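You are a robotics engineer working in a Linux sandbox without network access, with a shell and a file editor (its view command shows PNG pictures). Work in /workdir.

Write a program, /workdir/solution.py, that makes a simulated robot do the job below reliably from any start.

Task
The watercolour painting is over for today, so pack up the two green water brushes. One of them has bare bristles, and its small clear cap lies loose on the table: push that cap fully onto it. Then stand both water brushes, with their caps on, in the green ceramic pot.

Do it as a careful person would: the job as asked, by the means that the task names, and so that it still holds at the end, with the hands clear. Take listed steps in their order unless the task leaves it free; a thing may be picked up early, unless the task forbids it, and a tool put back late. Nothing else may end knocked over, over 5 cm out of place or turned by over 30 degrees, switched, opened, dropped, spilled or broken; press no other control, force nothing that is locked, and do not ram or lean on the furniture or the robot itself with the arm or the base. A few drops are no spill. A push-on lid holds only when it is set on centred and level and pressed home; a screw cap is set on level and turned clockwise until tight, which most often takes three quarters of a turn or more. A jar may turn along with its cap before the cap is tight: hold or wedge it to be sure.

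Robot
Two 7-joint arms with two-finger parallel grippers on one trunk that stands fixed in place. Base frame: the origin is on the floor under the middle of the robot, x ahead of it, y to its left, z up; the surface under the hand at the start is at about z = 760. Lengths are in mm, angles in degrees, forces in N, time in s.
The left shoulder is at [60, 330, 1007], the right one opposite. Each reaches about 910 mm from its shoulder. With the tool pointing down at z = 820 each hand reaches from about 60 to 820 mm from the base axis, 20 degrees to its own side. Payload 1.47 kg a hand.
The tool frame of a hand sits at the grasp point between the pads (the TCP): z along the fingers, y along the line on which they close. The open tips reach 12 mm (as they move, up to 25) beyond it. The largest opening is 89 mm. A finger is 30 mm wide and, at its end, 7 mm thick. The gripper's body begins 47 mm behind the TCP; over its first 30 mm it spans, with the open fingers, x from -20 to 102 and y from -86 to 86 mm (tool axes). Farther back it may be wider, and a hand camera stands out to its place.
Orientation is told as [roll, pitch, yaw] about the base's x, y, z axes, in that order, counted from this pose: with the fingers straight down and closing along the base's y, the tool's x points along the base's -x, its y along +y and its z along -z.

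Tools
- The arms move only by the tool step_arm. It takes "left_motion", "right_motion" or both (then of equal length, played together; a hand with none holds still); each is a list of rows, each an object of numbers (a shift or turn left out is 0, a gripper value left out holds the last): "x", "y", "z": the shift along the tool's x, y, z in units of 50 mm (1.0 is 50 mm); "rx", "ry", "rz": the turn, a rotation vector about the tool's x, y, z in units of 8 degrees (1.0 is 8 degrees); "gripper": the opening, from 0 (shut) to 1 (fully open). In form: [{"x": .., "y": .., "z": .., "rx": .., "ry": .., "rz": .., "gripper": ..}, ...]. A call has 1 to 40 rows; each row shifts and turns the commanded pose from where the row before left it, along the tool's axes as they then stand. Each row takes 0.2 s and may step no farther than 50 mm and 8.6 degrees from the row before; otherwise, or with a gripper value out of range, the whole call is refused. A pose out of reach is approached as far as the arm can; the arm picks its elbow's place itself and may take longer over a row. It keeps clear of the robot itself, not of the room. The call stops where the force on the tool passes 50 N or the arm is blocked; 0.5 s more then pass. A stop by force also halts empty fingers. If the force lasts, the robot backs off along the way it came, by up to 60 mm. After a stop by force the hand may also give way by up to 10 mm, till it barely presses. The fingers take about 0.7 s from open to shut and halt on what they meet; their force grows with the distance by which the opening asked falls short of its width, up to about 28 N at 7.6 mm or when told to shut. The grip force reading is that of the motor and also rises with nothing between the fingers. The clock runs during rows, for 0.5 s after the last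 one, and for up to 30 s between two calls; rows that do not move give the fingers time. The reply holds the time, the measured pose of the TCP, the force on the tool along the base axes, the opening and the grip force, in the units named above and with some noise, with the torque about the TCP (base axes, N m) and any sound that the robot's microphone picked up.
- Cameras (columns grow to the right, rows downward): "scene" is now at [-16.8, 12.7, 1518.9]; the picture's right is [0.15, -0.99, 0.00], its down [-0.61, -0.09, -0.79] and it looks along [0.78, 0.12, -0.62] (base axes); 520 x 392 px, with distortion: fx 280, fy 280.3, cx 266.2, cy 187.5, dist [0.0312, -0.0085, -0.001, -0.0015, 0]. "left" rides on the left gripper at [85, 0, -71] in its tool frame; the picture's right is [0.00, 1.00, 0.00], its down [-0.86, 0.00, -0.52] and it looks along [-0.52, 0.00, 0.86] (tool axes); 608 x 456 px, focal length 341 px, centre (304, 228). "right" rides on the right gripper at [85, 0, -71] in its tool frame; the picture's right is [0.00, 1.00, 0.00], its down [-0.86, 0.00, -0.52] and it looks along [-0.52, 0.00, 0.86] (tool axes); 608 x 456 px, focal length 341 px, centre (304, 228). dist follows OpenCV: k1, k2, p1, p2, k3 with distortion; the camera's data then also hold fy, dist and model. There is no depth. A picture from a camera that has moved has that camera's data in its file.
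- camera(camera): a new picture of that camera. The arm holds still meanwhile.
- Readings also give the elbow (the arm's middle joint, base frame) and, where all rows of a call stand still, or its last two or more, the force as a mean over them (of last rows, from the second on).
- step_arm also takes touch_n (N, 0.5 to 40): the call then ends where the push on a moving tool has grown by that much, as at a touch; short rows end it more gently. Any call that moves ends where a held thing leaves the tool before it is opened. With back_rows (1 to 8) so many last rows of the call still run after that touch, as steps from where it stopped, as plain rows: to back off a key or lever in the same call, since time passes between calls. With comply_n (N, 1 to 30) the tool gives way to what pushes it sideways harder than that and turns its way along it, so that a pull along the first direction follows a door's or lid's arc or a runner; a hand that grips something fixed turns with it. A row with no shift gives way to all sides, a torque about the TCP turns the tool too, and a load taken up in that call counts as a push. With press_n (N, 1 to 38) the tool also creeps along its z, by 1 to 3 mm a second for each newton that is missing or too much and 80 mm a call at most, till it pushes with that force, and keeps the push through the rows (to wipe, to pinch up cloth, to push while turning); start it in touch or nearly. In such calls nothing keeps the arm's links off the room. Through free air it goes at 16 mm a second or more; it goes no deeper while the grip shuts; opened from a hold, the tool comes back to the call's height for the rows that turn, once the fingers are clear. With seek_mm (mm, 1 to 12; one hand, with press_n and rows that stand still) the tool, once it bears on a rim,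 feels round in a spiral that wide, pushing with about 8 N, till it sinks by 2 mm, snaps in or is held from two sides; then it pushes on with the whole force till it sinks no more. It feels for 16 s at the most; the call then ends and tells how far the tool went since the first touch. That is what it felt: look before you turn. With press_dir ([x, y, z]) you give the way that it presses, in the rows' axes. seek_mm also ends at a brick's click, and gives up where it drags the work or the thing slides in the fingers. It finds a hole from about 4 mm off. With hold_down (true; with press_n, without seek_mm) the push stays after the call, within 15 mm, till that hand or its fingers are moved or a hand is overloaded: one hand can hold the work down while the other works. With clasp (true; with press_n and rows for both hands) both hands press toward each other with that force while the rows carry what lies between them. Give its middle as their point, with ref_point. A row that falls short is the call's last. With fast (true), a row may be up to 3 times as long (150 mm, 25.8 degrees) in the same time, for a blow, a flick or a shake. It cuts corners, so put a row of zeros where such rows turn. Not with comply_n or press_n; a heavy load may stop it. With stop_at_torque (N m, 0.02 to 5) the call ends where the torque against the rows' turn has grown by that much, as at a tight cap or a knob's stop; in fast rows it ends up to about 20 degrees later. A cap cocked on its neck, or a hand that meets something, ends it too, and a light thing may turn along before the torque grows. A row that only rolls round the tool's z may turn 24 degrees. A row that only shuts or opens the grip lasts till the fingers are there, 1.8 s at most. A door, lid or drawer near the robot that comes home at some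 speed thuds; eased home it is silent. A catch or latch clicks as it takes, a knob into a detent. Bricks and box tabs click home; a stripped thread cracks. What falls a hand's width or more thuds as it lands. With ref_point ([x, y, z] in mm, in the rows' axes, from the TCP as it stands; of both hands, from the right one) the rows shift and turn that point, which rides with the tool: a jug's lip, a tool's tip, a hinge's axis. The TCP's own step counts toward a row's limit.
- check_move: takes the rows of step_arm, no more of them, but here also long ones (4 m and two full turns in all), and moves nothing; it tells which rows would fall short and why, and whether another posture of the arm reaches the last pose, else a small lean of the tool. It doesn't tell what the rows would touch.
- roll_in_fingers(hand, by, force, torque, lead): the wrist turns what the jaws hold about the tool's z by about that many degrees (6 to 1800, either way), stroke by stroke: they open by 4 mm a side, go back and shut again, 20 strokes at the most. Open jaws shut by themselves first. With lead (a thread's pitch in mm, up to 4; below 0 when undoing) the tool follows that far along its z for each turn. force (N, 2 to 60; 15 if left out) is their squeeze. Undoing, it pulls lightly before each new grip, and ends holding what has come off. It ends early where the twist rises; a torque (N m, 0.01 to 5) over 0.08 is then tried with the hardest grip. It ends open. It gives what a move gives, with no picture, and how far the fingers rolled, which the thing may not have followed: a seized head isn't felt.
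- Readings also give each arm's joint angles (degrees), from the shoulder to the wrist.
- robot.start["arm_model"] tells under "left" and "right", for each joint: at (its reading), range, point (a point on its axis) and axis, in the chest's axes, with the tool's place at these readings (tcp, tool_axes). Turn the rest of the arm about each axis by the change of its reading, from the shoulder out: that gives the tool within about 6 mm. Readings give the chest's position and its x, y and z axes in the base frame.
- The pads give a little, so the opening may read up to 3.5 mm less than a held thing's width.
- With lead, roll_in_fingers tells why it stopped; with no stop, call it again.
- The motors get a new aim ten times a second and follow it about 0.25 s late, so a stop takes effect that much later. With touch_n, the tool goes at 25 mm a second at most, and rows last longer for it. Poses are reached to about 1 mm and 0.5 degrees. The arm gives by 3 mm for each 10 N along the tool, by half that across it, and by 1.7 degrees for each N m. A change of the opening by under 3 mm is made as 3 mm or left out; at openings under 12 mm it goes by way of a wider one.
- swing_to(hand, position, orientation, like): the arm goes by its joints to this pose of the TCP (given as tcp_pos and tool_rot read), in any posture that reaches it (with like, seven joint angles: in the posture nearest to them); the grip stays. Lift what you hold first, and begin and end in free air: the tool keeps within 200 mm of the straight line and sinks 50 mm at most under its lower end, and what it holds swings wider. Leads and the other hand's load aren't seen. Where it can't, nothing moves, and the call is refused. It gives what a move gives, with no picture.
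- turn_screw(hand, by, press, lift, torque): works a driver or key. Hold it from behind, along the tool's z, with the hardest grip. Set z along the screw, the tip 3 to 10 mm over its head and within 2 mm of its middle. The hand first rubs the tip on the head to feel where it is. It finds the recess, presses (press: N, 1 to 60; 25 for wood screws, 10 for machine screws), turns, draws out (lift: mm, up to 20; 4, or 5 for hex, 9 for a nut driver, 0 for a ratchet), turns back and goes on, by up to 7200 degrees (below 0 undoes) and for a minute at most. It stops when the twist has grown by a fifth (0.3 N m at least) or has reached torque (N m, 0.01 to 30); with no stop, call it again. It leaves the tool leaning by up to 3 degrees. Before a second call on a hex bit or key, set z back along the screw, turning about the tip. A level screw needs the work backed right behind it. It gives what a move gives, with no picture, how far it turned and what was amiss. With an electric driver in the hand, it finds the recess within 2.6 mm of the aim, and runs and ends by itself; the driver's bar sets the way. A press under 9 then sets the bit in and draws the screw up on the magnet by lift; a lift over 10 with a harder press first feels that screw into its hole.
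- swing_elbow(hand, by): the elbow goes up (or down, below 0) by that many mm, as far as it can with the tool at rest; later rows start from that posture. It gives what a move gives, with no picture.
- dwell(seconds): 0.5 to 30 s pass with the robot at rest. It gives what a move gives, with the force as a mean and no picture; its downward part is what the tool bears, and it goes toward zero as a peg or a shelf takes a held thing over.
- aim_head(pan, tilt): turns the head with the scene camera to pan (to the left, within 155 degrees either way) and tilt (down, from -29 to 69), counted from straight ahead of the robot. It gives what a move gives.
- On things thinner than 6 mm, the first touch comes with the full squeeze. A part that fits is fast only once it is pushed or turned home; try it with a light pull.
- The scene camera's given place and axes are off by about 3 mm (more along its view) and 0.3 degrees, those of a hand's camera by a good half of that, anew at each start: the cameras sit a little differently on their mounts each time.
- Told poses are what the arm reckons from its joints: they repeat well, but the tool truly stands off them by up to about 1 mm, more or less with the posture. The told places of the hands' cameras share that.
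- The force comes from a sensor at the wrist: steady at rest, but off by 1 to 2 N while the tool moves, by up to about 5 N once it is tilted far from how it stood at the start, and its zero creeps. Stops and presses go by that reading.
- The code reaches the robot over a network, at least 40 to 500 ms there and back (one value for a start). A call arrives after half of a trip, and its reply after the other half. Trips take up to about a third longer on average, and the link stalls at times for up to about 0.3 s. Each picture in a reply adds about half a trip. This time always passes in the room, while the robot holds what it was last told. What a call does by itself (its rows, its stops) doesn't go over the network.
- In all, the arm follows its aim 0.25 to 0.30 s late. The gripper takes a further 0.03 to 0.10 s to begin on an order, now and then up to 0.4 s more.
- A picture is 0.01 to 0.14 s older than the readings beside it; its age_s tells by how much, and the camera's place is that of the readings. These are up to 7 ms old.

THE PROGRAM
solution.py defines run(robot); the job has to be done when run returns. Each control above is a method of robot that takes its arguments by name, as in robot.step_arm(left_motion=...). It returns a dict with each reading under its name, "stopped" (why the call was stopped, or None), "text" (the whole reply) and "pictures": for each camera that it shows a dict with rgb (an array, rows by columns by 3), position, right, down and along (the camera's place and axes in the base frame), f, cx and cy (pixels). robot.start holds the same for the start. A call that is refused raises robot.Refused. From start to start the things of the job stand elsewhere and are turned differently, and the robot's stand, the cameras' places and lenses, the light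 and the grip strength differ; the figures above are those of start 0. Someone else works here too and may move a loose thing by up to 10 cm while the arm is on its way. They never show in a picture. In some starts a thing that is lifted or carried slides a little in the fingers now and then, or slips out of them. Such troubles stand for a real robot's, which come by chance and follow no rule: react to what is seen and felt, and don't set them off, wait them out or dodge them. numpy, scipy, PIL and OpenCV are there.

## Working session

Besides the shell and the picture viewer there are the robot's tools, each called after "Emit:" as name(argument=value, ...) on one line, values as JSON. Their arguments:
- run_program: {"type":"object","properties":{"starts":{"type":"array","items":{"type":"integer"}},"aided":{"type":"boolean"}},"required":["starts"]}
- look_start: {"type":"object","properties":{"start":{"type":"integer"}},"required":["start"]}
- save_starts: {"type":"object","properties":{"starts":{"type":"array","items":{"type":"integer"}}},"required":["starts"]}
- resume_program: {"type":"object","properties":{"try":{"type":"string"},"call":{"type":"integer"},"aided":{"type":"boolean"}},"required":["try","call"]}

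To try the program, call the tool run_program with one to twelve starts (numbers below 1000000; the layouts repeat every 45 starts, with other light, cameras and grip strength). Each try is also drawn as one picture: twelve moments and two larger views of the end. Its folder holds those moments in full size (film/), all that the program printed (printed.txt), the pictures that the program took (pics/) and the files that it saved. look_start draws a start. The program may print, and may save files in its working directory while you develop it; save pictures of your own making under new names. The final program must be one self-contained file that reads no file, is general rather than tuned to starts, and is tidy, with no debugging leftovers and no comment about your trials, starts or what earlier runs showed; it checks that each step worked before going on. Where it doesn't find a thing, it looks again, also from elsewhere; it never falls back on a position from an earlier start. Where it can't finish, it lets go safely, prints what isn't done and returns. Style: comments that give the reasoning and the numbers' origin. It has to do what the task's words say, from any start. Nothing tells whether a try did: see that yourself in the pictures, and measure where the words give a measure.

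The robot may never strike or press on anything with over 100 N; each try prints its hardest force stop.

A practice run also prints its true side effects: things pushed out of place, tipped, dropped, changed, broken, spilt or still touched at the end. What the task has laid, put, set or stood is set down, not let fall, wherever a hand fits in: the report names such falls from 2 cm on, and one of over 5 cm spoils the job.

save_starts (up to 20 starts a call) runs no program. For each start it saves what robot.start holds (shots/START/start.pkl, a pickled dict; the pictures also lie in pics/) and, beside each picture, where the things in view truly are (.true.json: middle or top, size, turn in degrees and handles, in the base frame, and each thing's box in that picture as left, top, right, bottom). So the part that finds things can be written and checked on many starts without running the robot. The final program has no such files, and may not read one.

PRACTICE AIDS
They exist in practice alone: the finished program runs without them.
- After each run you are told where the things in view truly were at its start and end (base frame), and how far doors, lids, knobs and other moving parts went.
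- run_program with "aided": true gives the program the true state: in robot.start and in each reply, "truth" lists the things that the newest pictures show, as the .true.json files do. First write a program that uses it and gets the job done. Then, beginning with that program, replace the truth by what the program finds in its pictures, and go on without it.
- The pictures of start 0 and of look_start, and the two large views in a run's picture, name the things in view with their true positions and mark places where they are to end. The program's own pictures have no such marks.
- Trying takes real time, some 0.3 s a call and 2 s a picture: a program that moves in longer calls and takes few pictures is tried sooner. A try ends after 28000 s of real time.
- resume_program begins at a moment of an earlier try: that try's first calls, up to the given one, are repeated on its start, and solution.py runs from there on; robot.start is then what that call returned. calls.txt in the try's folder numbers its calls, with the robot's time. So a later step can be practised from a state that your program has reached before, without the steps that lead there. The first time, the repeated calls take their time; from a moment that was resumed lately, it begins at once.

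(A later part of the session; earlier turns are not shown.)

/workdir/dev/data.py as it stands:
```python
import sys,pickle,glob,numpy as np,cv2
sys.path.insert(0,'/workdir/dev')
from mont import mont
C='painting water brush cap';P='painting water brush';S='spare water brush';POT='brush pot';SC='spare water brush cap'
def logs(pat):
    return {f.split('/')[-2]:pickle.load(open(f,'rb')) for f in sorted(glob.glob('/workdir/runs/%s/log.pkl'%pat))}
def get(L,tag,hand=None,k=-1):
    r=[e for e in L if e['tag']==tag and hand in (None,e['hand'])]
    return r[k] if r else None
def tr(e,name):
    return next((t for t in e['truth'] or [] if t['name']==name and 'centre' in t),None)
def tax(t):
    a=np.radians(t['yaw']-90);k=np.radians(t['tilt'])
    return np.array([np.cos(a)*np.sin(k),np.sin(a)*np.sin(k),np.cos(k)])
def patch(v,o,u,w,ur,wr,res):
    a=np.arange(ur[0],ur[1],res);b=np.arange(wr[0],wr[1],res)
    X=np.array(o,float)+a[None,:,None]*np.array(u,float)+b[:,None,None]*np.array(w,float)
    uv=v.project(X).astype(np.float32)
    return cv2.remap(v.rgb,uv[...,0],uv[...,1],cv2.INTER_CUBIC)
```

View /workdir/v.png

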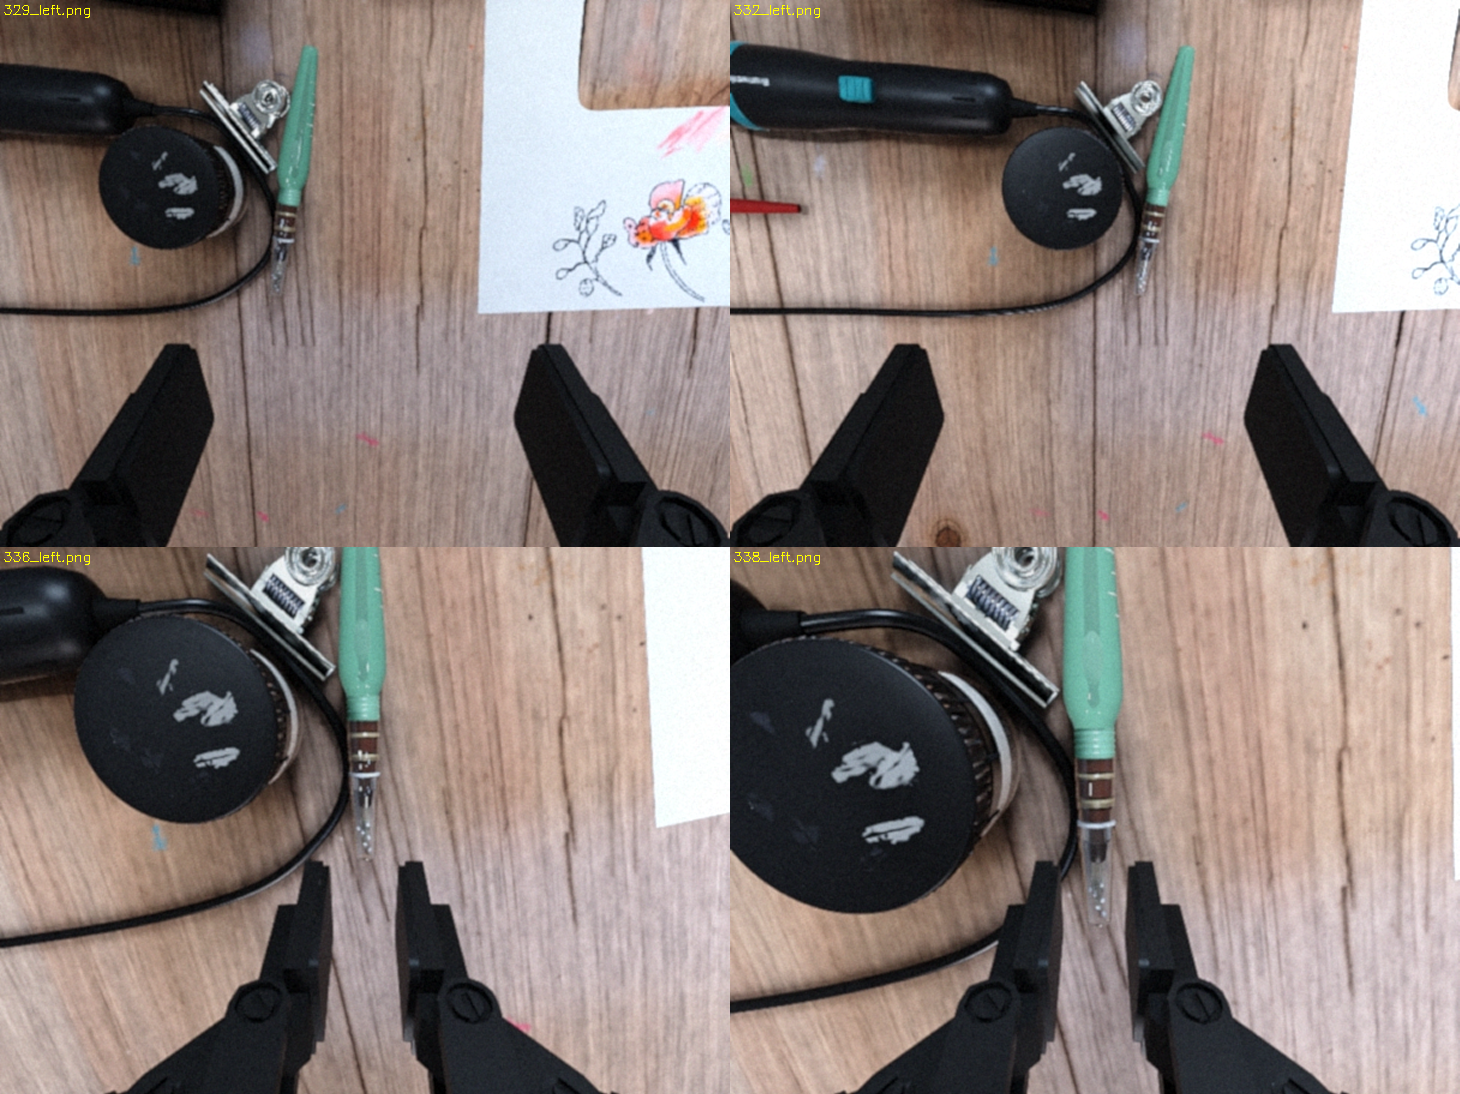

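```bash
cd /workdir; cat src/10_core.py src/40_hands.py src/45_scene.py
```

```text
"""Push the loose cap onto the bare water brush, then stand both brushes in the green pot.

The hand cameras map the table in pairs of pictures and find the things by fitting their known shapes.
One hand takes the bare brush and the other the cap; they line them up by sight, push them together by
feel and try the fit with a light pull. Then each brush is taken by its cap and set down in the pot.
Every step is checked. If one fails, the hands lay down what they hold and the job goes on from a fresh look.

Lengths are in mm, angles in degrees and forces in N; places are in the base frame unless said otherwise.
"""
import contextlib
import copy
import functools
import itertools
from collections import namedtuple
from dataclasses import dataclass

import cv2
import numpy as np
from scipy.spatial import cKDTree
from scipy.spatial.transform import Rotation

HANDS = ("left", "right")
SIDE = {"left": 1.0, "right": -1.0}
OTHER = {"left": "right", "right": "left"}
X, Y, Z = np.eye(3)
TABLE = 760.0  # height of the table top, from the robot's description


class Trouble(Exception):
    """A step did not work; the job is taken up again from a fresh look."""


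class Missing(Exception):
    """Something was not found even by a full search; the job can't be finished."""


# ---------------------------------------------------------------- geometry

TOOL_DOWN = np.diag([-1.0, 1.0, -1.0])  # the pose that the robot calls [0, 0, 0]


def unit(v):
    return v / np.linalg.norm(v, axis=-1, keepdims=True)


def heading(degrees):
    """Level unit vector(s) at this angle from the base's x."""
    a = np.radians(degrees)
    return np.stack([np.cos(a), np.sin(a), np.zeros_like(a)], -1)


def bearing(v):
    return float(np.degrees(np.arctan2(v[1], v[0])))


def turn(axis, degrees):
    """Rotation matrix about a unit axis."""
    x, y, z = axis
    k = np.array([[0, -z, y], [z, 0, -x], [-y, x, 0]])
    a = np.radians(degrees)
    return np.eye(3) + np.sin(a) * k + (1 - np.cos(a)) * k @ k


def rotation_vector(matrix):
    return Rotation.from_matrix(matrix).as_rotvec(degrees=True)


def axes(x, z):
    """Right-handed axes with this x, and z as near to the given one as can be."""
    x = unit(x)
    z = unit(z - x * (x @ z))
    return np.stack([x, np.cross(z, x), z], 1)


class Pose(namedtuple("Pose", "p R")):
    """Place and axes of a tool in the base frame."""

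    def to_base(self, points):
        return self.p + np.asarray(points) @ self.R.T

    def to_tool(self, points):
        return (np.asarray(points) - self.p) @ self.R

    def shifted(self, by):
        return Pose(self.p + by, self.R)


class Rod(namedtuple("Rod", "start way")):
    """Axis of a brush (from its tail to its tip) or a cap (from its mouth inward)."""

    def at(self, s):
        return self.start + np.multiply.outer(s, self.way)

    def shifted(self, by):
        return Rod(self.start + by, self.way)

    def distance(self, points, length):
        """How far the points are from the first so many millimetres of the axis."""
        s = np.clip((points - self.start) @ self.way, 0, length)
        return np.linalg.norm(points - self.at(s), axis=-1)

    def in_tool(self, pose):
        return Rod(pose.to_tool(self.start), self.way @ pose.R)

    def in_base(self, pose):
        return Rod(pose.to_base(self.start), pose.R @ self.way)


def pose_for(held, goal, pointing):
    """Tool pose that puts a held rod on the goal, the fingers pointing that way as near as can be."""
    R = axes(goal.way, pointing) @ axes(held.way, Z).T
    return Pose(goal.start - R @ held.start, R)


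# -------------------------------------------------------------- kinematics

class Arm:
    """Kinematics from the robot's arm model, to choose postures before moving."""

    def __init__(self, start, hand):
        model = start["arm_model"][hand]
        chest = Pose(np.array(start["chest position"]), np.array(start["chest axes"]).T)
        self.at = np.array(model["at"])
        self.points = chest.to_base(model["point"])
        self.axes = unit(np.array(model["axis"]) @ chest.R.T)
        self.tool = Pose(chest.to_base(model["tcp"]), chest.R @ np.array(model["tool_axes"]).T)
        # Plans keep 12 degrees from every stop, and the elbow 28 from straight,
        # so that short straight moves from a planned posture still succeed.
        self.low, self.high = (np.array(model["range"]) + [12, -12]).T
        self.low[3] = 28

    def forward(self, q):
        """Tool pose, joint points and joint axes at these angles."""
        R, t, points, axes_now = np.eye(3), np.zeros(3), [], []
        for point, axis, angle in zip(self.points, self.axes, q - self.at):
            points.append(R @ point + t)
            axes_now.append(R @ axis)
            step = turn(axis, angle)
            t, R = t + R @ (point - step @ point), R @ step
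        return Pose(R @ self.tool.p + t, R @ self.tool.R), np.array(points), np.array(axes_now)

    def solve(self, goal, q):
        """Joint angles near q that reach the goal (damped least squares), or None."""
        q = np.clip(q, self.low, self.high)
        for _ in range(30):
            pose, points, axes_now = self.forward(q)
            # 200 mm weigh as much as one radian.
            error = np.r_[(goal.p - pose.p) / 200, np.radians(rotation_vector(goal.R @ pose.R.T))]
            if np.linalg.norm(error) < 2e-3:
                return q
            jacobian = np.vstack([np.cross(axes_now, pose.p - points).T / 200, axes_now.T])
            for _ in range(2):
                step = jacobian.T @ np.linalg.solve(jacobian @ jacobian.T + 1e-3 * np.eye(6), error)
                jacobian[:, ((q <= self.low) & (step < 0)) | ((q >= self.high) & (step > 0))] = 0
            step *= 0.5 / max(0.5, np.abs(step).max())
            q = np.clip(q + np.degrees(step), self.low, self.high)
        return None

    def drawn_in(self, pose, q):
        """The pose, or else the nearest one toward the shoulder, that a posture like q reaches; or None."""
        inward = unit((self.points[1] - pose.p) * [1, 1, 0])
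        nearer = (pose.shifted(by * inward) for by in range(0, 161, 40))
        return next((p for p in nearer if self.solve(p, q) is not None), None)

    def skeleton(self, q):
        """Points along the links, from the shoulder to the back of the gripper."""
        pose, points, _ = self.forward(q)
        nodes = np.vstack([points[[1, 3, 5, 6]], pose.to_base([0, 0, -170])])
        return np.linspace(nodes[:-1], nodes[1:], 6).reshape(-1, 3)

    def strain(self, q, other):
        """Low with the elbow up and half bent, the wrist not in line and the last joint off its stops.

        Links are up to 130 mm thick, so the other arm's skeleton counts from 200 mm on.
        """
        apart = np.inf if other is None else np.linalg.norm(self.skeleton(q)[:, None] - other, axis=-1).min()
        return ((q[2] / 60) ** 2 + (q[4] / 90) ** 2 + (q[6] / 150) ** 6 + 2 * np.exp(-(q[5] / 18) ** 2)
                + np.exp((28 - q[3]) / 12) + np.exp((q[3] - 160) / 8) + 3 * (q[5] < 0) + np.exp((190 - apart) / 12))

    def posture(self, poses, other=None):
        """(strain, angles at the first pose) of the best way through these poses; infinite if none."""
        options = []
        for wrist in ((0, 60, -100), (0, 60, 0), (0, 60, 100), (70, 50, 0), (-70, 50, 0)):
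            path = [np.array([0, 30, 0, 95, *wrist], float)]
            for pose in poses:
                q = self.solve(pose, path[-1])
                if q is None or (len(path) > 1 and np.abs(q - path[-1]).max() > 70):
                    break
                path.append(q)
            else:
                options.append((max(self.strain(q, other) for q in path[1:]), path[1]))
        return min(options, key=lambda option: option[0], default=(np.inf, None))


# -------------------------------------------------------------------- hands

PAD_HALF, PAD_THICK, PAD_TIP = 15.0, 7.0, 25.0  # half width; thickness; reach of nearly shut tips
WIDE_OPEN = 89.0


def hand_boxes(opening):
    """One half of a gripper as boxes (x, x, y, y, z, z) in the tool frame; the pad comes first."""
    w = opening / 2
    return np.array([(-PAD_HALF, PAD_HALF, w, w + PAD_THICK, -13, PAD_TIP),
                     (-8, 8, w, w + 13, -17, 18),  # the pad's backing
                     (-8, 8, w, w + 38, -32, -13), (-8, 8, 0, 66 + w / 2, -60, -30),  # links
                     (-20, 30, 0, 52, -160, -47), (-55, -20, 0, 15, -120, -80),  # body
                     (30, 80, 0, 10, -125, -85), (76, 104, 0, 15, -97, -63),  # camera on its stalk
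                     (-45, 45, 0, 45, -330, -120)]).reshape(-1, 3, 2)  # wrist


def box_corners(boxes):
    corners = np.array([corner for box in boxes for corner in itertools.product(*box)])
    return np.vstack([corners, corners * [1, -1, 1]])


def hand_points(opening):
    """Points all over a gripper, in its tool frame."""
    return box_corners(np.linspace(*np.moveaxis(hand_boxes(opening), -1, 0), 4, axis=-1))


def clearance(pose, opening, points, limit=60.0):
    """Least distance from the gripper to the points, up to the limit."""
    local = pose.to_tool(points)
    local[:, 1] = np.abs(local[:, 1])
    local = local[np.all((local > np.array([-55, 0, -330]) - limit) & (local < np.array([104, 90, 25]) + limit), 1)]
    low, high = np.moveaxis(hand_boxes(opening), -1, 0)
    gaps = np.maximum(np.maximum(low - local[:, None], local[:, None] - high), 0)
    return float(np.sqrt((gaps ** 2).sum(-1).min(initial=limit ** 2)))


def lowest(pose, opening):
    return float(pose.to_base(box_corners(hand_boxes(opening)))[:, 2].min())


def between(a, b, step=45.0):
    """Poses on the straight way from a to b, within the limits of a row (50 mm, 8.6 degrees)."""
    twist = rotation_vector(a.R.T @ b.R)
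    count = max(1, int(np.ceil(max(np.linalg.norm(b.p - a.p) / step, np.linalg.norm(twist) / 8))))
    return [Pose(a.p + k * (b.p - a.p), a.R @ Rotation.from_rotvec(k * twist, degrees=True).as_matrix())
            for k in np.arange(1, count + 1) / count]


def through(poses, step=45.0):
    return [pose for a, b in zip(poses, poses[1:]) for pose in between(a, b, step)]


def rows_along(poses):
    """The rows of step_arm that lead from the first of the poses through the others."""
    return [dict(zip(("x", "y", "z", "rx", "ry", "rz"),
                     map(float, np.r_[a.to_tool(b.p) / 50, rotation_vector(a.R.T @ b.R) / 8])))
            for a, b in zip(poses, poses[1:])]


def viewpoint(point, direction, slant, distance):
    """Tool pose whose camera sees the point from that direction, slant degrees off the vertical.

    The line of sight lies 18 degrees off the tool's z, which puts the point
    in the middle of the part of the picture that the fingers leave free.
    """
    side = heading(direction)
    R = turn(np.cross(side, Z), 18 - slant) @ axes(side, -Z)
    return Pose(point - R @ (EYE + distance * turn(Y, -18) @ Z), R)


class Rig:
    """The robot with its latest readings."""

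    def __init__(self, robot):
        self.robot = robot
        self.state = dict(robot.start)
        self.arms = {hand: Arm(robot.start, hand) for hand in HANDS}
        self.mounts = {hand: np.zeros(3) for hand in HANDS}
        self.gains = {hand: np.ones(3) for hand in HANDS}

    def call(self, tool, **arguments):
        try:
            reply = getattr(self.robot, tool)(**arguments)
        except self.robot.Refused as refusal:
            raise Trouble(f"{tool} was refused: {refusal}") from None
        self.state.update(reply)
        return reply

    def read(self, hand, name):
        return np.array(self.state[f"{hand}_{name}"], float)

    def pose(self, hand):
        R = Rotation.from_euler("xyz", self.read(hand, "tool_rot"), degrees=True).as_matrix()
        return Pose(self.read(hand, "tcp_pos"), R @ TOOL_DOWN)

    def width(self, hand):
        return float(self.read(hand, "gripper_width"))

    def mean_force(self, hand):
        self.call("dwell", seconds=0.5)
        return self.read(hand, "wrist_force")

    def look(self, hand):
        return View(self.call("camera", camera=hand)["pictures"][hand], self.mounts[hand], self.gains[hand])

    def grip(self, hand, opening):
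        self.call("step_arm", **{hand + "_motion": [{"gripper": opening / WIDE_OPEN}]})
        return self.width(hand)

    def move(self, hand, *goals, step=45.0, **options):
        """Straight through the goals; tells why it was stopped, if it was."""
        now = self.pose(hand)
        # A last row that stands still lets the arm settle before it is read.
        rows = rows_along([now] + through([now, *goals], step)) + [{}]
        for first in range(0, len(rows), 40):
            stopped = self.call("step_arm", **{hand + "_motion": rows[first:first + 40]}, **options)["stopped"]
            if stopped:
                return stopped
        return None

    def is_at(self, hand, goal, within):
        """Within so many millimetres, and as many degrees."""
        now = self.pose(hand)
        return max(np.linalg.norm(now.p - goal.p), np.linalg.norm(rotation_vector(now.R.T @ goal.R))) < within

    def settle(self, hand, *goals, within=0.8, step=45.0):
        """Go through the goals, and make good what the arm falls short of the last."""
        for way in (goals, goals[-1:], goals[-1:]):
            stopped = self.move(hand, *way, step=step)
            if stopped:
                raise Trouble(f"the {hand} arm was stopped: {stopped}")
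            if self.is_at(hand, goals[-1], within):
                return
        if not self.is_at(hand, goals[-1], 3 * within):
            raise Trouble(f"the {hand} arm did not get where it should")

    def swing(self, hand, goal, joints):
        angles = Rotation.from_matrix(goal.R @ TOOL_DOWN).as_euler("xyz", degrees=True)
        self.call("swing_to", hand=hand, position=goal.p.tolist(), orientation=angles.tolist(), like=joints.tolist())


# -------------------------------------------------------------------- scene

LOOSE, SLIPPED_ON, HOME = range(3)  # how far the capping is known to have got


def thinned(points, step):
    return np.unique(np.round(points / step), axis=0) * step


class Scene:
    """What has been seen on the table."""

    def __init__(self):
        self.clutter = np.zeros((0, 3))  # points on things that are not the job's
        self.felt = np.zeros((0, 3))  # points where a finger met something unseen
        self.not_caps = np.zeros((0, 3))  # places where the cap seemed to be, but could not be taken
        self.wood = np.zeros((0, 3))  # points of bare table
        self.pot = None  # the middle of its rim
        self.lying = []
        self.standing = []
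        self.cap_state = LOOSE
        self.last_seen = {}  # by name; a search begins there

    def absorb(self, pair, closely):
        """Take in two pictures from side by side."""
        points = relief(*pair)
        level = points[np.abs(points[:, 2] - TABLE) < 5][::4]
        red, _, blue = pair[0].colours(level).T
        self.wood = thinned(np.vstack([self.wood, level[red > 1.08 * blue]]), 10)
        # Under 7 mm a height can't be told from noise. What is seen from above
        # is taken to be solid down to the table.
        columns = np.vstack([thinned(points, 3) - down * Z for down in range(0, 200, 18)])
        self.clutter = thinned(np.vstack([self.clutter, columns[columns[:, 2] > TABLE + 7]]), 3)

        pot, score = max(map(find_pot, pair), key=lambda found: found[1])
        if score > 0.6:
            self.pot = pot
        found = [(*fit, view) for view in pair for fit in find_brushes(view, [b.rod for b in self.brushes()])]
        for rod, _, view in sorted(found, key=lambda fit: fit[1]):
            self.note_brush(rod, view, closely)
        self.forget_own()

    def note_brush(self, rod, view, closely):
        """A brush replaces the one known at its place, or else the one that was seen longest ago."""
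        at_rim = view.onto_level(view.project(rod.at(50)), POT_RIM)
        if self.pot is not None and np.linalg.norm(at_rim - self.pot) < POT_OUTER:
            return  # it is seen through the pot's mouth
        same = [b for b in self.brushes() if b.rod.distance(rod.at([20, 80]), BRUSH_LENGTH).max() < 12]
        whole = view.shows(rod.at([0, 125])).all()
        if same and (not whole or same[0].seen_closely and not closely):
            return
        paleness = seat_paleness(view, rod)
        brush = Thing(CAPPED if paleness > RINGED else BARE, rod, closely and whole, paleness)
        self.lying = [t for t in self.lying if t not in same] + [brush]
        if len(self.brushes()) + len(self.standing) > 2:
            self.lying.remove(self.brushes()[0])
        if self.cap_state == LOOSE and len(self.brushes()) == 2:  # then just one of them is bare
            darker, paler = sorted(self.brushes(), key=lambda b: b.paleness)
            darker.kind, paler.kind = BARE, CAPPED

    def note_cap(self, pair, lenience):
        """The likeliest cap in two close pictures becomes the known one.

        The bar is lower near the place where it was last seen, and rises with each miss at a place.
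        """
        for rod, score in sorted(find_caps(pair, [b.rod for b in self.brushes()]), key=lambda found: -found[1]):
            cap = Thing(CAP, rod, True)
            away = np.linalg.norm(cap.middle() - self.last_seen.get("cap", np.inf))
            misses = np.sum(rod.distance(self.not_caps, CAP_LENGTH) < 15)
            if score > SURE_CAP - lenience - 0.2 * max(0, 1 - away / 250) + 0.15 * misses:
                self.lying = self.brushes() + [cap]
                self.forget_own()
                if score > SURE_CAP:
                    self.expect(cap)
                return

    def expect(self, thing):
        self.last_seen["cap" if thing.kind is CAP else "brush"] = np.r_[thing.middle()[:2], TABLE]

    def lose(self, thing):
        """It is not where it was thought to lie, or can't be had there; so it must be looked for again."""
        self.lying.remove(thing)
        if thing.kind is CAP:
            self.not_caps = np.vstack([self.not_caps, thing.middle()])
        else:
            self.expect(thing)

    def lose_pot(self):
        self.last_seen["pot"], self.pot = self.pot, None

    def forget_own(self):
        """The job's own things are known by their shapes, and leave no clutter behind when they go."""
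        keep = np.ones(len(self.clutter), bool)
        flat = self.clutter * [1, 1, 0]
        for thing in self.lying:
            shadow = Rod(thing.rod.start * [1, 1, 0], thing.rod.way * [1, 1, 0])
            keep &= shadow.distance(flat, thing.kind.length + 6) > 15
        if self.pot is not None:
            keep &= np.linalg.norm(flat - self.pot * [1, 1, 0], axis=1) > POT_OUTER + 25
        self.clutter = self.clutter[keep]

    def near_edge(self):
        """The x at which the table begins; the few points before it are mismatches."""
        return float(np.percentile(self.wood[:, 0], 2))

    def brushes(self):
        return [thing for thing in self.lying if thing.kind is not CAP]

    def cap(self):
        return next((thing for thing in self.lying if thing.kind is CAP), None)

    def bare_brush(self):
        return next((thing for thing in self.lying if thing.kind is BARE), None)

    def points(self, near, reach, but=None):
        """All obstacles within that reach of a place."""
        parts = [self.clutter, self.felt] + [t.surface() for t in self.lying + self.standing if t is not but]
        if self.pot is not None:
            rim = np.vstack([r * heading(np.arange(0, 360, 8.0)) for r in (POT_INNER, POT_OUTER)])
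            parts += [self.pot + rim - down * Z for down in range(0, 100, 10)]
        points = np.vstack(parts)
        return points[np.linalg.norm((points - near)[:, :2], axis=1) < reach]


def room(pose, opening, load, points):
    """Least distance from a gripper and what it holds to the points and to the table."""
    gaps = [clearance(pose, opening, points), lowest(pose, opening) - TABLE]
    if load:
        rod = load.rod.in_base(pose)
        gaps += [rod.distance(points, load.kind.length).min(initial=99) - 8,
                 rod.at([0, load.kind.length])[:, 2].min() - 8 - TABLE]
    return min(gaps)


def first_reachable(arm, options, other=None, tries=150, toll=lambda option: 0):
    """Of (cost, poses, ...) options the one with the least cost and strain together, or None.

    The toll is a further cost that takes long to work out, and so is asked only for the promising ones.
    """
    best, least = None, np.inf
    for option in sorted(options, key=lambda option: option[0]):
        if option[0] >= least or tries == 0:
            break
        cost = option[0] + toll(option)
        if cost < least:
            strain, tries = arm.posture(option[1], other)[0], tries - 1
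            if strain < 3 and cost + strain < least:
                best, least = option, cost + strain
    return best
```

```bash
cd /workdir; sed -n 1,90p src/30_things.py; cat src/70_pot.py
```

```text
# ------------------------------------------------------------------- things

# Sizes measured in close pictures. Along a brush, s counts from its tail:
# mint barrel, brown collar with two beige bands, spigot, black nib, bristles.
BRUSH_OUTLINE = np.array([(0, 4.3), (55, 8.2), (72, 9.2), (80, 8.2), (84, 6.5), (115, 6.5), (117, 4.8),
                          (123, 4.8), (124, 3.5), (130, 2.7), (131, 2.0), (141, 2.0), (148, 0.4)]).T
BARREL_END, BANDS, SEAT, BRUSH_LENGTH = 93.0, (99.0, 109.0), 116.0, 148.0
CAP_OUTLINE = np.array([(0, 6.5), (38, 4.5)]).T
CAP_LENGTH, RING_RADIUS = 38.0, 5.8  # a frosted ring lines its mouth
POT_INNER, POT_OUTER, POT_FLOOR, POT_RIM = 37.0, 41.5, TABLE + 7, TABLE + 100


def lying_brush(tail, direction):
    """It rests on its tail and its belly, so the tip points 3 degrees up."""
    return Rod(np.r_[tail[:2], TABLE + 4.4], unit(heading(direction) + 0.052 * Z))


def lying_cap(mouth, direction):
    return Rod(np.r_[mouth[:2], TABLE + 6.5], unit(heading(direction) - 0.052 * Z))


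def mint(colours):
    """Green over red: about 50 on a barrel, 25 on the pot, below 0 on wood."""
    red, green, blue = np.moveaxis(colours, -1, 0)
    return green - red - np.maximum(blue - green, 0)


def around(view, rods, s, aside, toward=0.0):
    """Points at s along each of many rods, aside of its axis and toward the camera."""
    s, aside, toward = (k.reshape(1, -1, 1) for k in np.broadcast_arrays(s, aside, toward))
    start, way = (np.reshape(k, (-1, 1, 3)) for k in rods)
    across = unit(np.cross(way, view.eye - start))
    return start + s * way + aside * across + toward * np.cross(across, way)


def probe(view, rods, *where):
    return view.colours(around(view, rods, *where))


def across_outline(view, rods, outline, s, gap):
    """Colour just inside the outline less colour just outside it, on both sides."""
    sides, radius = np.array([[-1], [1]]), np.interp(s, *outline)
    return probe(view, rods, s, sides * (radius - gap)) - probe(view, rods, s, sides * (radius + gap))


def half_round(view, rods, s, radius, degrees=(-35, -12, 12, 35)):
    """Colours on the near side of the rods, once across at each s."""
    angles = np.radians(degrees)[:, None]
    colours = probe(view, rods, s, radius * np.sin(angles), radius * np.cos(angles))
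    return colours.reshape(len(colours), len(angles), -1, 3)


# A likeness scores many rods at once; its gap tells how far from an edge the colours are probed.

def brush_likeness(view, rods, gap):
    """0.6 to 0.9 where the rods lie on a brush in full view, up to 0.45 on green paint, 0.2 elsewhere."""
    barrel = mint(across_outline(view, rods, BRUSH_OUTLINE, np.arange(4, 92, 5), gap + 0.6))
    head = across_outline(view, rods, BRUSH_OUTLINE, np.r_[95:115:3, 119, 121, 126, 128, 135, 139], gap)
    ends = mint(half_round(view, rods, BARREL_END + np.outer([-1, 1], [gap, 2.5, 4.5]).ravel(), 6.5)).mean(1)
    tail = mint(probe(view, rods, [1 + gap, -1 - gap], 0))
    band = half_round(view, rods, np.add.outer([0, -3.2, 3.2], BANDS).ravel(), 6.5).mean((1, 3))
    return (0.27 * np.tanh(barrel / 40).mean(1)
            + 0.20 * np.tanh(np.linalg.norm(head, axis=-1) / 90).mean(1)
            + 0.25 * np.tanh((ends[:, :3] - ends[:, 3:]) / 50).mean(1)
            + 0.08 * np.tanh((tail[:, 0] - tail[:, 1]) / 50)
            + 0.20 * np.tanh((band[:, :2] - np.maximum(band[:, 2:4], band[:, 4:])) / 50).mean(1))


def ring_likeness(view, rods, gap):
    """Near 1 where a thin pale line runs all round the mouths of the rods."""
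    angles = np.radians(np.arange(7.5, 360, 15))
    points = around(view, rods, 0.0, RING_RADIUS * np.sin(angles), RING_RADIUS * np.cos(angles))
    lines = view.lines(max(0.8, 0.6 / view.pixel(points[0, 0])))
    return np.tanh(sample(lines, view.project(points)) / 8).mean(1)


def mouth_likeness(view, rods, gap):
    """0.4 to 0.95 where the rods lie on the ring of a cap right before the camera.

    By how the light falls, the ring is paler, darker or only bluer than what lies
    behind it; but it is of one colour, and unlike its two sides in the same way.
    """
    angles = np.radians(np.arange(5, 360, 10))
    pixels = view.project(around(view, rods, 0.0, RING_RADIUS * np.sin(angles), RING_RADIUS * np.cos(angles)))
    along = np.roll(pixels, 1, 1) - np.roll(pixels, -1, 1)
    outward = unit(along[..., ::-1] * [1, -1] + 1e-9) * 1.15 / view.pixel(np.reshape(rods.start, (-1, 3))[0])
    pale_and_blue = np.array([[1 / 3, 1 / 3, 1 / 3], [-1.2, 0, 1.2]]).T
    ring, *sides = (sample(view.soft, pixels + k * outward) @ pale_and_blue for k in (0, 1, -1))

    # -- standing a brush in the pot

    def plan_standing(self, hand):
        """The best of the ways into the pot, as the hand's poses and the brush's places; or None."""
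        scene, held, now = self.scene, self.held[hand], self.rig.pose(hand)
        points = scene.points(scene.pot, 400)
        tall = points[points[:, 2] > TABLE + 25]
        in_the_way = cKDTree(np.vstack([scene.felt] + [other.surface() for other in scene.standing]))

        def tightness(gap):
            return (16 - min(gap, 16)) / 6 + max(0, 6 - gap)

        def toll(option):
            _, poses, _, gap = option
            if room(poses[0], 24, held, points) < 24:
                return np.inf
            return tightness(min(gap, *(clearance(pose, 24, tall, 16) for pose in through(poses)))) - tightness(gap)

        options = []
        for direction, lean, aside in itertools.product(range(0, 360, 15), (20, 12), (0, 12, -12, 20, -20)):
            for risk, rods in ways_into_pot(scene.pot, direction, lean, aside):
                swept = [rod.at(np.arange(0, 155, 7.0)) for rod in rods]
                gap = in_the_way.query(np.linspace(swept[:-1], swept[1:], 8), distance_upper_bound=25)[0].min() - 7
                start = rods[0].at(CAPPED.holds[0])
                cost = (risk + tightness(gap) + abs(aside) / 40 + (20 - lean) / 20 + np.linalg.norm(start - now.p) / 400
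                        + max(0, scene.near_edge() + 60 - start[0]) / 40)
                for roll in (0, 30, -30) if gap > -4 else ():
                    # The fingers point across the brush, down or toward the way that it leans.
                    places = [(rod, turn(rod.way, roll) @ np.cross(heading(direction + 90), rod.way)) for rod in rods]
                    poses = [pose_for(held.rod, *place) for place in places]
                    poses.append(poses[-1].shifted(-45 * poses[-1].R[:, 2]))
                    # A hand that comes from its own side leaves the other side to the hand that watches.
                    options.append((cost + abs(roll) / 90 + 1 + places[-1][1][1] * SIDE[hand], poses, places, gap))
        best = first_reachable(self.rig.arms[hand], options, tries=400, toll=toll)
        return best and best[1:3]

    def watch(self, hand, rod):
        """The other hand's pictures of pot and brush from aside: one, or none if it finds no post for that."""
        rig, watcher = self.rig, OTHER[hand]
        aim = (self.scene.pot + rod.at(BRUSH_LENGTH / 2)) / 2
        points, options = self.obstacles(watcher, aim, 600), []
        for turned, slant, distance in itertools.product(range(0, 360, 15), (55, 40, -40, -55), (350, 440)):
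            post = viewpoint(aim, bearing(rod.way) + turned, slant, distance)
            end_on = abs(turned % 180 - 90)
            if end_on <= 60 and room(post, rig.width(watcher), None, points) > 40:
                options.append((end_on / 40 + (55 - abs(slant)) / 20 + (distance - 350) / 150, [post]))
        best = first_reachable(rig.arms[watcher], options, rig.arms[hand].skeleton(rig.read(hand, "joint angles")))
        views = []
        if best:
            self.travel(watcher, *best[1], beside=True)
            views.append(rig.look(watcher))
        self.park(watcher)
        return views

    def stand(self, hand):
        rig, scene = self.rig, self.scene
        plan = self.plan_standing(hand)
        if plan is None:
            self.pot_hand = OTHER[hand]
            self.lay_down(hand, self.pot_hand)
            return
        poses, places = plan
        self.travel(hand, *poses)
        # The hand that carries sees neither the pot nor the brush's pitch.
        views = self.watch(hand, places[0][0])
        # A look from above tells the pot's place better, so this one may overrule it only once.
        self.pot_in_doubt = not self.pot_in_doubt and not all(shows_pot(view, scene.pot) for view in views)
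        if self.pot_in_doubt:
            scene.lose_pot()
            return  # the next step looks for it
        self.check_hold(hand, *views)
        self.put_in(hand, places)
        self.let_go(hand)
        scene.standing.append(Thing(CAPPED, places[-1][0]))
        scene.expect(scene.standing[-1])
        now = rig.pose(hand)
        rig.move(hand, now.shifted(-45 * now.R[:, 2]), now.shifted(100 * Z - 45 * now.R[:, 2]), step=15)
        self.look_into_pot(380)

    def put_in(self, hand, places):
        """Take the brush through these places, until its tail is felt on the pot's floor."""
        rig = self.rig
        poses = [pose_for(self.held[hand].rod, *place) for place in places]
        inside = next(k for k, (rod, _) in enumerate(places) if k and rod.start[2] < POT_RIM + 15)
        rig.settle(hand, *poses[:inside], within=1.5, step=20)
        # Tilting shifts the force reading by up to 5 N, so only more than that is a touch.
        rig.move(hand, *poses[inside:-1], touch_n=7)
        if not (rig.is_at(hand, poses[-2], 5) and self.feel_down(hand, poses[-1], -Z) < 10 and rig.width(hand) > 5):
            if rig.width(hand) > 5:
                self.scene.felt = np.vstack([self.scene.felt, self.held[hand].rod.in_base(rig.pose(hand)).start])
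            rig.move(hand, rig.pose(hand).shifted(110 * Z), step=20)
            raise Trouble("the brush did not get down to the pot's floor")

    def look_into_pot(self, height):
        """What stands in the pot is known from looking, not from having put it there."""
        scene = self.scene
        pair = self.pair_over(scene.pot, height)
        if pair is None:
            raise Trouble("the pot can't be looked into")
        pot, score = max((find_pot(view, scene.pot) for view in pair), key=lambda found: found[1])
        if score < 0.45:
            scene.lose_pot()
            return
        scene.pot = pot
        # A brush is brought here by its cap, so it wears that.
        scene.standing = [Thing(CAPPED, rod) for rod in find_standing(pair, pot)]

    # -- the whole job

    def step(self):
        """Do whatever comes next, going by what is known now."""
        scene = self.scene
        holder = next((hand for hand in HANDS if self.held[hand]), None)
        unsure = next((thing for thing in scene.lying if not thing.seen_closely), None)
        bare, cap = scene.bare_brush(), scene.cap()

        def both_known():
            return len(scene.brushes()) + len(scene.standing) >= 2

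        if not self.surveyed:
            self.survey()
        elif scene.pot is None:
            self.search("pot", lambda: scene.pot is not None, HIGH)
            self.look_into_pot(380)
        elif holder:
            self.stand(holder)
        elif not (scene.brushes() and both_known()):
            self.look_into_pot(340)  # a brush that slipped may have landed in it
            if scene.pot is not None and not both_known():
                self.search("brush", both_known, 380)
        elif unsure:
            self.inspect(unsure.middle())
            if unsure in scene.lying:
                scene.lose(unsure)
        elif bare and not cap:
            self.search("cap", lambda: scene.cap() or not scene.bare_brush(), CLOSE)
        elif bare and abs(cap.rod.way[2]) > 0.5:
            self.tip_over(cap)
        elif bare:
            cap_hand = "left" if cap.middle()[1] > bare.middle()[1] else "right"
            if self.take_properly([(OTHER[cap_hand], bare), (cap_hand, cap)]):
                self.put_cap_on(OTHER[cap_hand], cap_hand)
        elif scene.cap_state != HOME:
            # Nothing tells the two brushes apart any more, so each has its cap pressed before it goes in.
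            brush = scene.brushes()[0]
            brush.kind, hand = BARE, self.hand_for(brush.middle())
            if self.take_properly([(hand, brush)]):
                self.put_cap_on(hand, OTHER[hand])
        else:
            brush = scene.brushes()[0]
            self.take_properly([(self.pot_hand or self.hand_for(brush.middle() + scene.pot), brush)])

    def empty_hands(self):
        """Note what has slipped out, and lay down the rest, so that the next step starts afresh."""
        for hand in HANDS:
            thing = self.held[hand]
            if thing and self.rig.grip(hand, 0) < 5:
                self.held[hand] = None
                self.scene.expect(Thing(thing.kind, thing.rod.in_base(self.rig.pose(hand))))
                if thing.kind is not CAPPED:  # held by its end, a capped brush always tips out
                    self.open_low(hand)
        for hand in HANDS:
            if self.held[hand]:
                self.lay_down(hand, hand)

    def work(self):
        troubled = False
        for _ in range(60):  # the job takes about ten steps if all goes well
            try:
                if troubled:
                    self.empty_hands()
                troubled = False
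                self.step()
            except Trouble as trouble:
                print(f"Trying again: {trouble}.")
                troubled = True
            if not troubled and self.scene.pot is not None and len(self.scene.standing) == 2:
                return
        raise Missing("too many steps went wrong")

    def clear_hands(self):
        """Whatever has happened, end with the hands empty and out of the way."""
        with contextlib.suppress(Trouble):
            self.empty_hands()
        for hand in HANDS:
            with contextlib.suppress(Trouble):
                if self.held[hand]:  # no better place was found: set it down right here
                    now = self.rig.pose(hand)
                    self.feel_down(hand, now.shifted((TABLE - now.p[2]) * Z), -Z)
                    self.withdraw(hand)
                self.park(hand)


def run(robot):
    job = Job(robot)
    try:
        job.work()
    except Missing as reason:
        print(f"Giving up: {reason}.")
    finally:
        job.clear_hands()
    scene = job.scene
    if len(scene.standing) < 2:
        if scene.cap_state != HOME:
            print("Not done: the cap is not known to be fully on its brush.")
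        print(f"Not done: only {len(scene.standing)} of the 2 water brushes are known to stand in the pot.")
```

```bash
cd /workdir; cat dev/harness.py dev/p34.py build.sh; cat dev/lib.py; cat dev/ed.py
```

```text
# ======== development harness (not part of the final program)
import pickle,time,inspect,traceback
_real_run=run
_C='painting water brush cap';_P='painting water brush';_S='spare water brush';_POT='brush pot'
_D=dict(T={},log=[],n=0,out=open('trace.txt','w'))
def _say(*a):
    print(f"[{_D['n']} {_D['rig'].state['time']:.0f}]",*a,file=_D['out'],flush=True)
def _tax(t):
    a=np.radians(t['yaw']-90);k=np.radians(t['tilt'])
    return np.array([np.cos(a)*np.sin(k),np.sin(a)*np.sin(k),np.cos(k)])
np.set_printoptions(suppress=True,precision=2,linewidth=170)
_call=Rig.call
def call(self,tool,**k):
    _D['rig']=self
    r=_call(self,tool,**k); _D['n']+=tool!='check_move'
    if tool=='check_move' and 'fall short' in r['text']: _say('CHECK',r['text'][:200])
    if r.get('stopped') and 'as much as was asked' not in r['stopped']: _say('STOP',r['stopped'])
    if r.get('heard'): _say('HEARD',r['heard'])
    if tool=='step_arm' and 'left_motion' in k and 'right_motion' in k:
        l=inspect.stack()[1].frame.f_locals.get('line')
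        if l: _D.setdefault('seq',[]).append(f"{(self.read(l.cap_hand,'wrist_force')-l.unloaded)@l.way:.0f}/{((self.pose(l.cap_hand).p-l.poses[l.cap_hand].p)-(self.pose(l.brush_hand).p-l.poses[l.brush_hand].p))@l.way:.1f}")
    if tool=='camera':
        h=k['camera']; job=_D.get('job'); tag=[f.function for f in inspect.stack()[2:5]]
        for t in r.get('truth') or []:
            if 'centre' in t and t['name'] in (_C,_P,_S,_POT): _D['T'][t['name']]=t
        _D['log'].append(dict(n=_D['n'],tag=tag[0],stack=tag,hand=h,pic=r['pictures'][h],truth=r.get('truth'),poses={x:tuple(self.pose(x)) for x in HANDS},width={x:self.width(x) for x in HANDS},
            held={x:t and (t.kind.name,tuple(t.rod)) for x,t in job.held.items()},mounts=dict(self.mounts),gains=dict(self.gains),pot=job.scene.pot,
            lying=[(t.kind.name,tuple(t.rod)) for t in job.scene.lying],standing=[tuple(t.rod) for t in job.scene.standing]))
    return r
Rig.call=call
def _wrap(name,after=None):
    f=getattr(Job,name)
    def g(self,*a,**k):
        _D['job']=self; t0=time.process_time()
        r=f(self,*a,**k)
        _say(name,*(x for x in a if isinstance(x,(str,int,float))),after(self,r,*a) if after else '',*([f'cpu {time.process_time()-t0:.1f}'] if time.process_time()-t0>3 else []))
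        return r
    setattr(Job,name,g)
def _rod(t): return f"{t.kind.name} {t.rod.start.round(1)} {t.rod.way.round(3)}"
def _held(j,h):
    t=j.held[h]
    if t is None: return ''
    p=j.rig.pose(h); c=t.rod.at(19 if t.kind is CAP else 74); o=f"{t.kind.name} c{c.round(1)} w{t.rod.way.round(3)} {j.rig.width(h)}"
    T=[x for n,x in _D['T'].items() if n in ((_C,) if t.kind is CAP else (_P,_S))]
    if T:
        x=min(T,key=lambda x:np.linalg.norm(p.to_tool(x['centre']))); o+=f" true{p.to_tool(x['centre']).round(1)}{(_tax(x)@p.R).round(2)}"
    return o
_fit=fit_rod
def fit_rod(likeness,*a,**k):
    r=_fit(likeness,*a,**k); who=[f.name for f in traceback.extract_stack(limit=3)[:2]]
    if 'find_brushes' not in who and '<genexpr>' not in who and 'find_caps' not in who and 'find_standing' not in who: _D.setdefault('sc',[]).append(round(r[1],2))
    return r
def _sc(): return _D.pop('sc',[])
_wrap('survey',lambda j,r:f"{j.rig.mounts} {j.rig.gains} pot {j.scene.pot} {[_rod(t) for t in j.scene.lying]} clutter {len(j.scene.clutter)}")
_wrap('inspect',lambda j,r,*a:f"{a[0].round()} {[_rod(t) for t in j.scene.lying]}")
_wrap('plan_grasp',lambda j,r,h,t:r and f"{t.kind.name} cost {r.cost:.1f} proper {r.proper} {t.rod.in_tool(r.poses[1]).start.round(1)} z{r.poses[1].R[:,2].round(2)}")
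_wrap('sight',lambda j,r,h,t:f"{_rod(t)} {_sc()}")
_wrap('feel_down',lambda j,r,*a:f"early {r:.1f}")
_wrap('check_hold',lambda j,r,h,*a:f"{_held(j,h)} {_sc()}")
_wrap('lay_down',lambda j,r,*h:_rod(j.scene.lying[-1]))
_wrap('plan_meeting',lambda j,r,*a:f"{r.p.round()} z{r.R[:,2].round(2)}")
_wrap('measure_cap',lambda j,r,a,b:f"{_held(j,b)} {_sc()}")
_wrap('measure_brush',lambda j,r,a,b:f"{_held(j,a)} | {_held(j,b)} {_sc()}")
_wrap('gap',lambda j,r,a,b:f"{r:.1f} F{j.rig.pose(b).R.T@j.rig.read(b,'wrist_force')} w {j.rig.width(a)} {j.rig.width(b)}")
_wrap('press',lambda j,r,l,*a:f"{r:.1f} seq {' '.join(_D.pop('seq',[]))} F{j.rig.pose(l.cap_hand).R.T@(j.rig.read(l.cap_hand,'wrist_force')-l.unloaded)}")
_wrap('regrip',lambda j,r,*a:f"w {j.rig.width(r.cap_hand)}")
_wrap('plan_standing',lambda j,r,h:r and f"n{len(r[1])} foot {(r[1][-1][0].start-j.scene.pot).round()} way {r[1][-1][0].way.round(2)} z{r[0][-1].R[:,2].round(2)} wait {r[0][0].p.round()}")
_wrap('watch',lambda j,r,*a:r and f"{r[0].eye.round()}"); _wrap('put_in')
_wrap('look_into_pot',lambda j,r,*a:f"{j.scene.pot} {[_rod(t) for t in j.scene.standing]}")
_wrap('park',lambda j,r,h:'LADEN' if j.held[h] else ''); _wrap('empty_hands')
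_fc=find_caps
def find_caps(*a):
    r=_fc(*a); _D.pop('sc',0); _say('caps',[(x.at(19)[:2].round().tolist(),round(s,2)) for x,s in r]); return r
_wrap('tip_over')
_step=Job.step
def step(self):
    try: _step(self)
    except Trouble as t:
        _say('TROUBLE',t); _D['tr']=_D.get('tr',0)+1
        if _D['tr']>=_D.get('max_tr',10): raise SystemExit('dev stop')
        raise
Job.step=step
def run(robot):
    if 'arm_model' not in robot.start:
        s0=pickle.load(open('/workdir/shots/0/start.pkl','rb')); print('arm model borrowed')
        robot.start.update({k:v for k,v in s0.items() if k not in robot.start})
    _D['T'].update({t['name']:t for t in robot.start.get('truth') or [] if 'centre' in t and t['name'] in (_C,_P,_S,_POT)})
    try: _D.get('main',_real_run)(robot)
    finally: pickle.dump(_D['log'],open('log.pkl','wb'))
_ways=Job.ways
def ways(self,hand,goal,joints):
    t0=time.process_time(); now=self.rig.pose(hand); n=0
    for w in _ways(self,hand,goal,joints):
        n+=1
        if self.held[hand] or time.process_time()-t0>1.5: _say('way',hand,now.p.round(),*[p.p.round() for p in w],goal.p.round(),f'cpu {time.process_time()-t0:.1f}')
        yield w
    _say('CHECK no more ways after',n,hand,now.p.round(),goal.p.round(),f'cpu {time.process_time()-t0:.1f}')
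Job.ways=ways
_wrap('open_low',lambda j,r,h:f"{j.rig.pose(h).p}")

def _main(robot):
    j=Job(robot); _D['job']=j; rig=j.rig; h='left'
    print(rig.pose(h).p, rig.pose(h).R.round(2), rig.read(h,'wrist_force'), rig.read(h,'joint angles'), rig.read(h,'elbow'))
    for k in range(5):
        goal=rig.pose(h).shifted(-12*Z)
        st=rig.move(h,goal,step=5,touch_n=3)
        print(st and st[:150],rig.pose(h).p,rig.read(h,'wrist_force'),rig.read(h,'moment'))
        if rig.pose(h).p[2]<792: break
    rig.call('camera',camera='scene') if 0 else robot.camera(camera='scene')
    robot.camera(camera='left')
_D['main']=_main
#!/bin/sh
cd /workdir; cat src/*.py dev/harness.py "$@" > solution.py; python3 -c "import solution" && echo built
import glob as _g
for _f in sorted(_g.glob('/workdir/src/[0-4]*.py')): exec(compile(open(_f).read(),_f,'exec'))
from data import *
import time
np.set_printoptions(suppress=True,precision=2,linewidth=170)
def mounts(L):
    return {h:mount_error([View(e['pic'],np.zeros(3)) for e in L if e['hand']==h and e['tag'].startswith(('survey','look'))]) for h in HANDS}
ONE=np.ones(3)
def cast(pic,c):
    p=dict(pic); p['rgb']=np.clip(np.asarray(pic['rgb'])*np.array(c)+0.5,0,255).astype(np.uint8); return p
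def calib(L,c=(1,1,1)):
    return {h:colour_gains([View(cast(e['pic'],c),np.zeros(3),ONE) for e in L if e['hand']==h and e['n']<26][:6]) for h in HANDS}
def sub(f,a,b):
    f='/workdir/'+f; s=open(f).read(); assert s.count(a)==1,(f,a,s.count(a)); open(f,'w').write(s.replace(a,b))
```

```bash
cd /workdir; grep -n "Kind\b\|class Thing" -A6 src/30_things.py | sed -n 1,70p; cat dev/data.py | head -40; cat runs/037_start455/pics/329_left.json; echo; cat runs/037_start455/pics/338_left.json; ls runs/037_start455/pics | tail -120 | grep png | tr '\n' ' '
```

```text
302:class Kind:
303-    """What the job needs to know of a cap, a bare brush or a capped one."""
304-    name: str
305-    outline: np.ndarray
306-    lying: object  # its rod when it lies on the table
307-    likeness: object
308-    least: float  # the likeness from which a close picture is taken to show it
--
327:CAP = Kind("cap", CAP_OUTLINE, lying_cap, cap_likeness, 0.33, (15.5, 10, 6, 2, 19, 24, 29), -1, 0, 0)
328:BARE = Kind("bare brush", BRUSH_OUTLINE, lying_brush, brush_likeness, 0.48, (66, 52, 38, 100), 1, 8, 7)
329:CAPPED = Kind("capped brush", np.c_[BRUSH_OUTLINE[:, :5], CAP_OUTLINE + [[SEAT], [0]]],
330-              lying_brush, brush_likeness, 0.48, (128, 100, 66, 52, 38), -1, 16, 14)
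331-
332-
333-@dataclass(eq=False)
334:class Thing:
335:    kind: Kind
336-    rod: Rod  # in the base frame; in the tool's while it is held
337-    seen_closely: bool = False
338-    paleness: float = RINGED  # of a brush's seat
339-
340-    def middle(self):
341-        return self.rod.at(self.kind.length / 2)
import sys,pickle,glob,numpy as np,cv2
sys.path.insert(0,'/workdir/dev')
from mont import mont
C='painting water brush cap';P='painting water brush';S='spare water brush';POT='brush pot';SC='spare water brush cap'
def logs(pat):
    return {f.split('/')[-2]:pickle.load(open(f,'rb')) for f in sorted(glob.glob('/workdir/runs/%s/log.pkl'%pat))}
def get(L,tag,hand=None,k=-1):
    r=[e for e in L if e['tag']==tag and hand in (None,e['hand'])]
    return r[k] if r else None
def tr(e,name):
    return next((t for t in e['truth'] or [] if t['name']==name and 'centre' in t),None)
def tax(t):
    a=np.radians(t['yaw']-90);k=np.radians(t['tilt'])
    return np.array([np.cos(a)*np.sin(k),np.sin(a)*np.sin(k),np.cos(k)])
def patch(v,o,u,w,ur,wr,res):
    a=np.arange(ur[0],ur[1],res);b=np.arange(wr[0],wr[1],res)
    X=np.array(o,float)+a[None,:,None]*np.array(u,float)+b[:,None,None]*np.array(w,float)
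    uv=v.project(X).astype(np.float32)
    return cv2.remap(v.rgb,uv[...,0],uv[...,1],cv2.INTER_CUBIC)
{"position": [674.2, 163.1, 1029.1], "right": [-0.0012, -1.0, -0.0033], "down": [-0.9739, 0.0004, 0.227], "along": [-0.2269, 0.0035, -0.9739], "f": 340.9, "cx": 304.0, "cy": 228.0, "age_s": 0.096}
{"position": [673.7, 208.7, 906.8], "right": [-0.2002, -0.9797, -0.0068], "down": [-0.9448, 0.1912, 0.2661], "along": [-0.2594, 0.0596, -0.9639], "f": 340.9, "cx": 304.0, "cy": 228.0, "age_s": 0.069}585_left.png 588_left.png 591_left.png 594_left.png 599_left.png 601_left.png 608_right.png 611_right.png 617_left.png 620_left.png 623_left.png 626_left.png 630_left.png 633_left.png 642_right.png 645_right.png 651_left.png 654_left.png 657_left.png 660_left.png 664_left.png 666_left.png 674_right.png 677_right.png 683_left.png 686_left.png 689_left.png 692_left.png 696_left.png 698_left.png 708_right.png 711_right.png 717_left.png 720_left.png 723_left.png 726_left.png 730_left.png 732_left.png 739_right.png 742_right.png 749_left.png 752_left.png 755_left.png 758_left.png 762_left.png 764_left.png 771_right.png 774_right.png 780_left.png 783_left.png 787_left.png 790_left.png 794_left.png 798_left.png 805_right.png 808_right.png 814_left.png 817_left.png 820_left.png 823_left.png 
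```

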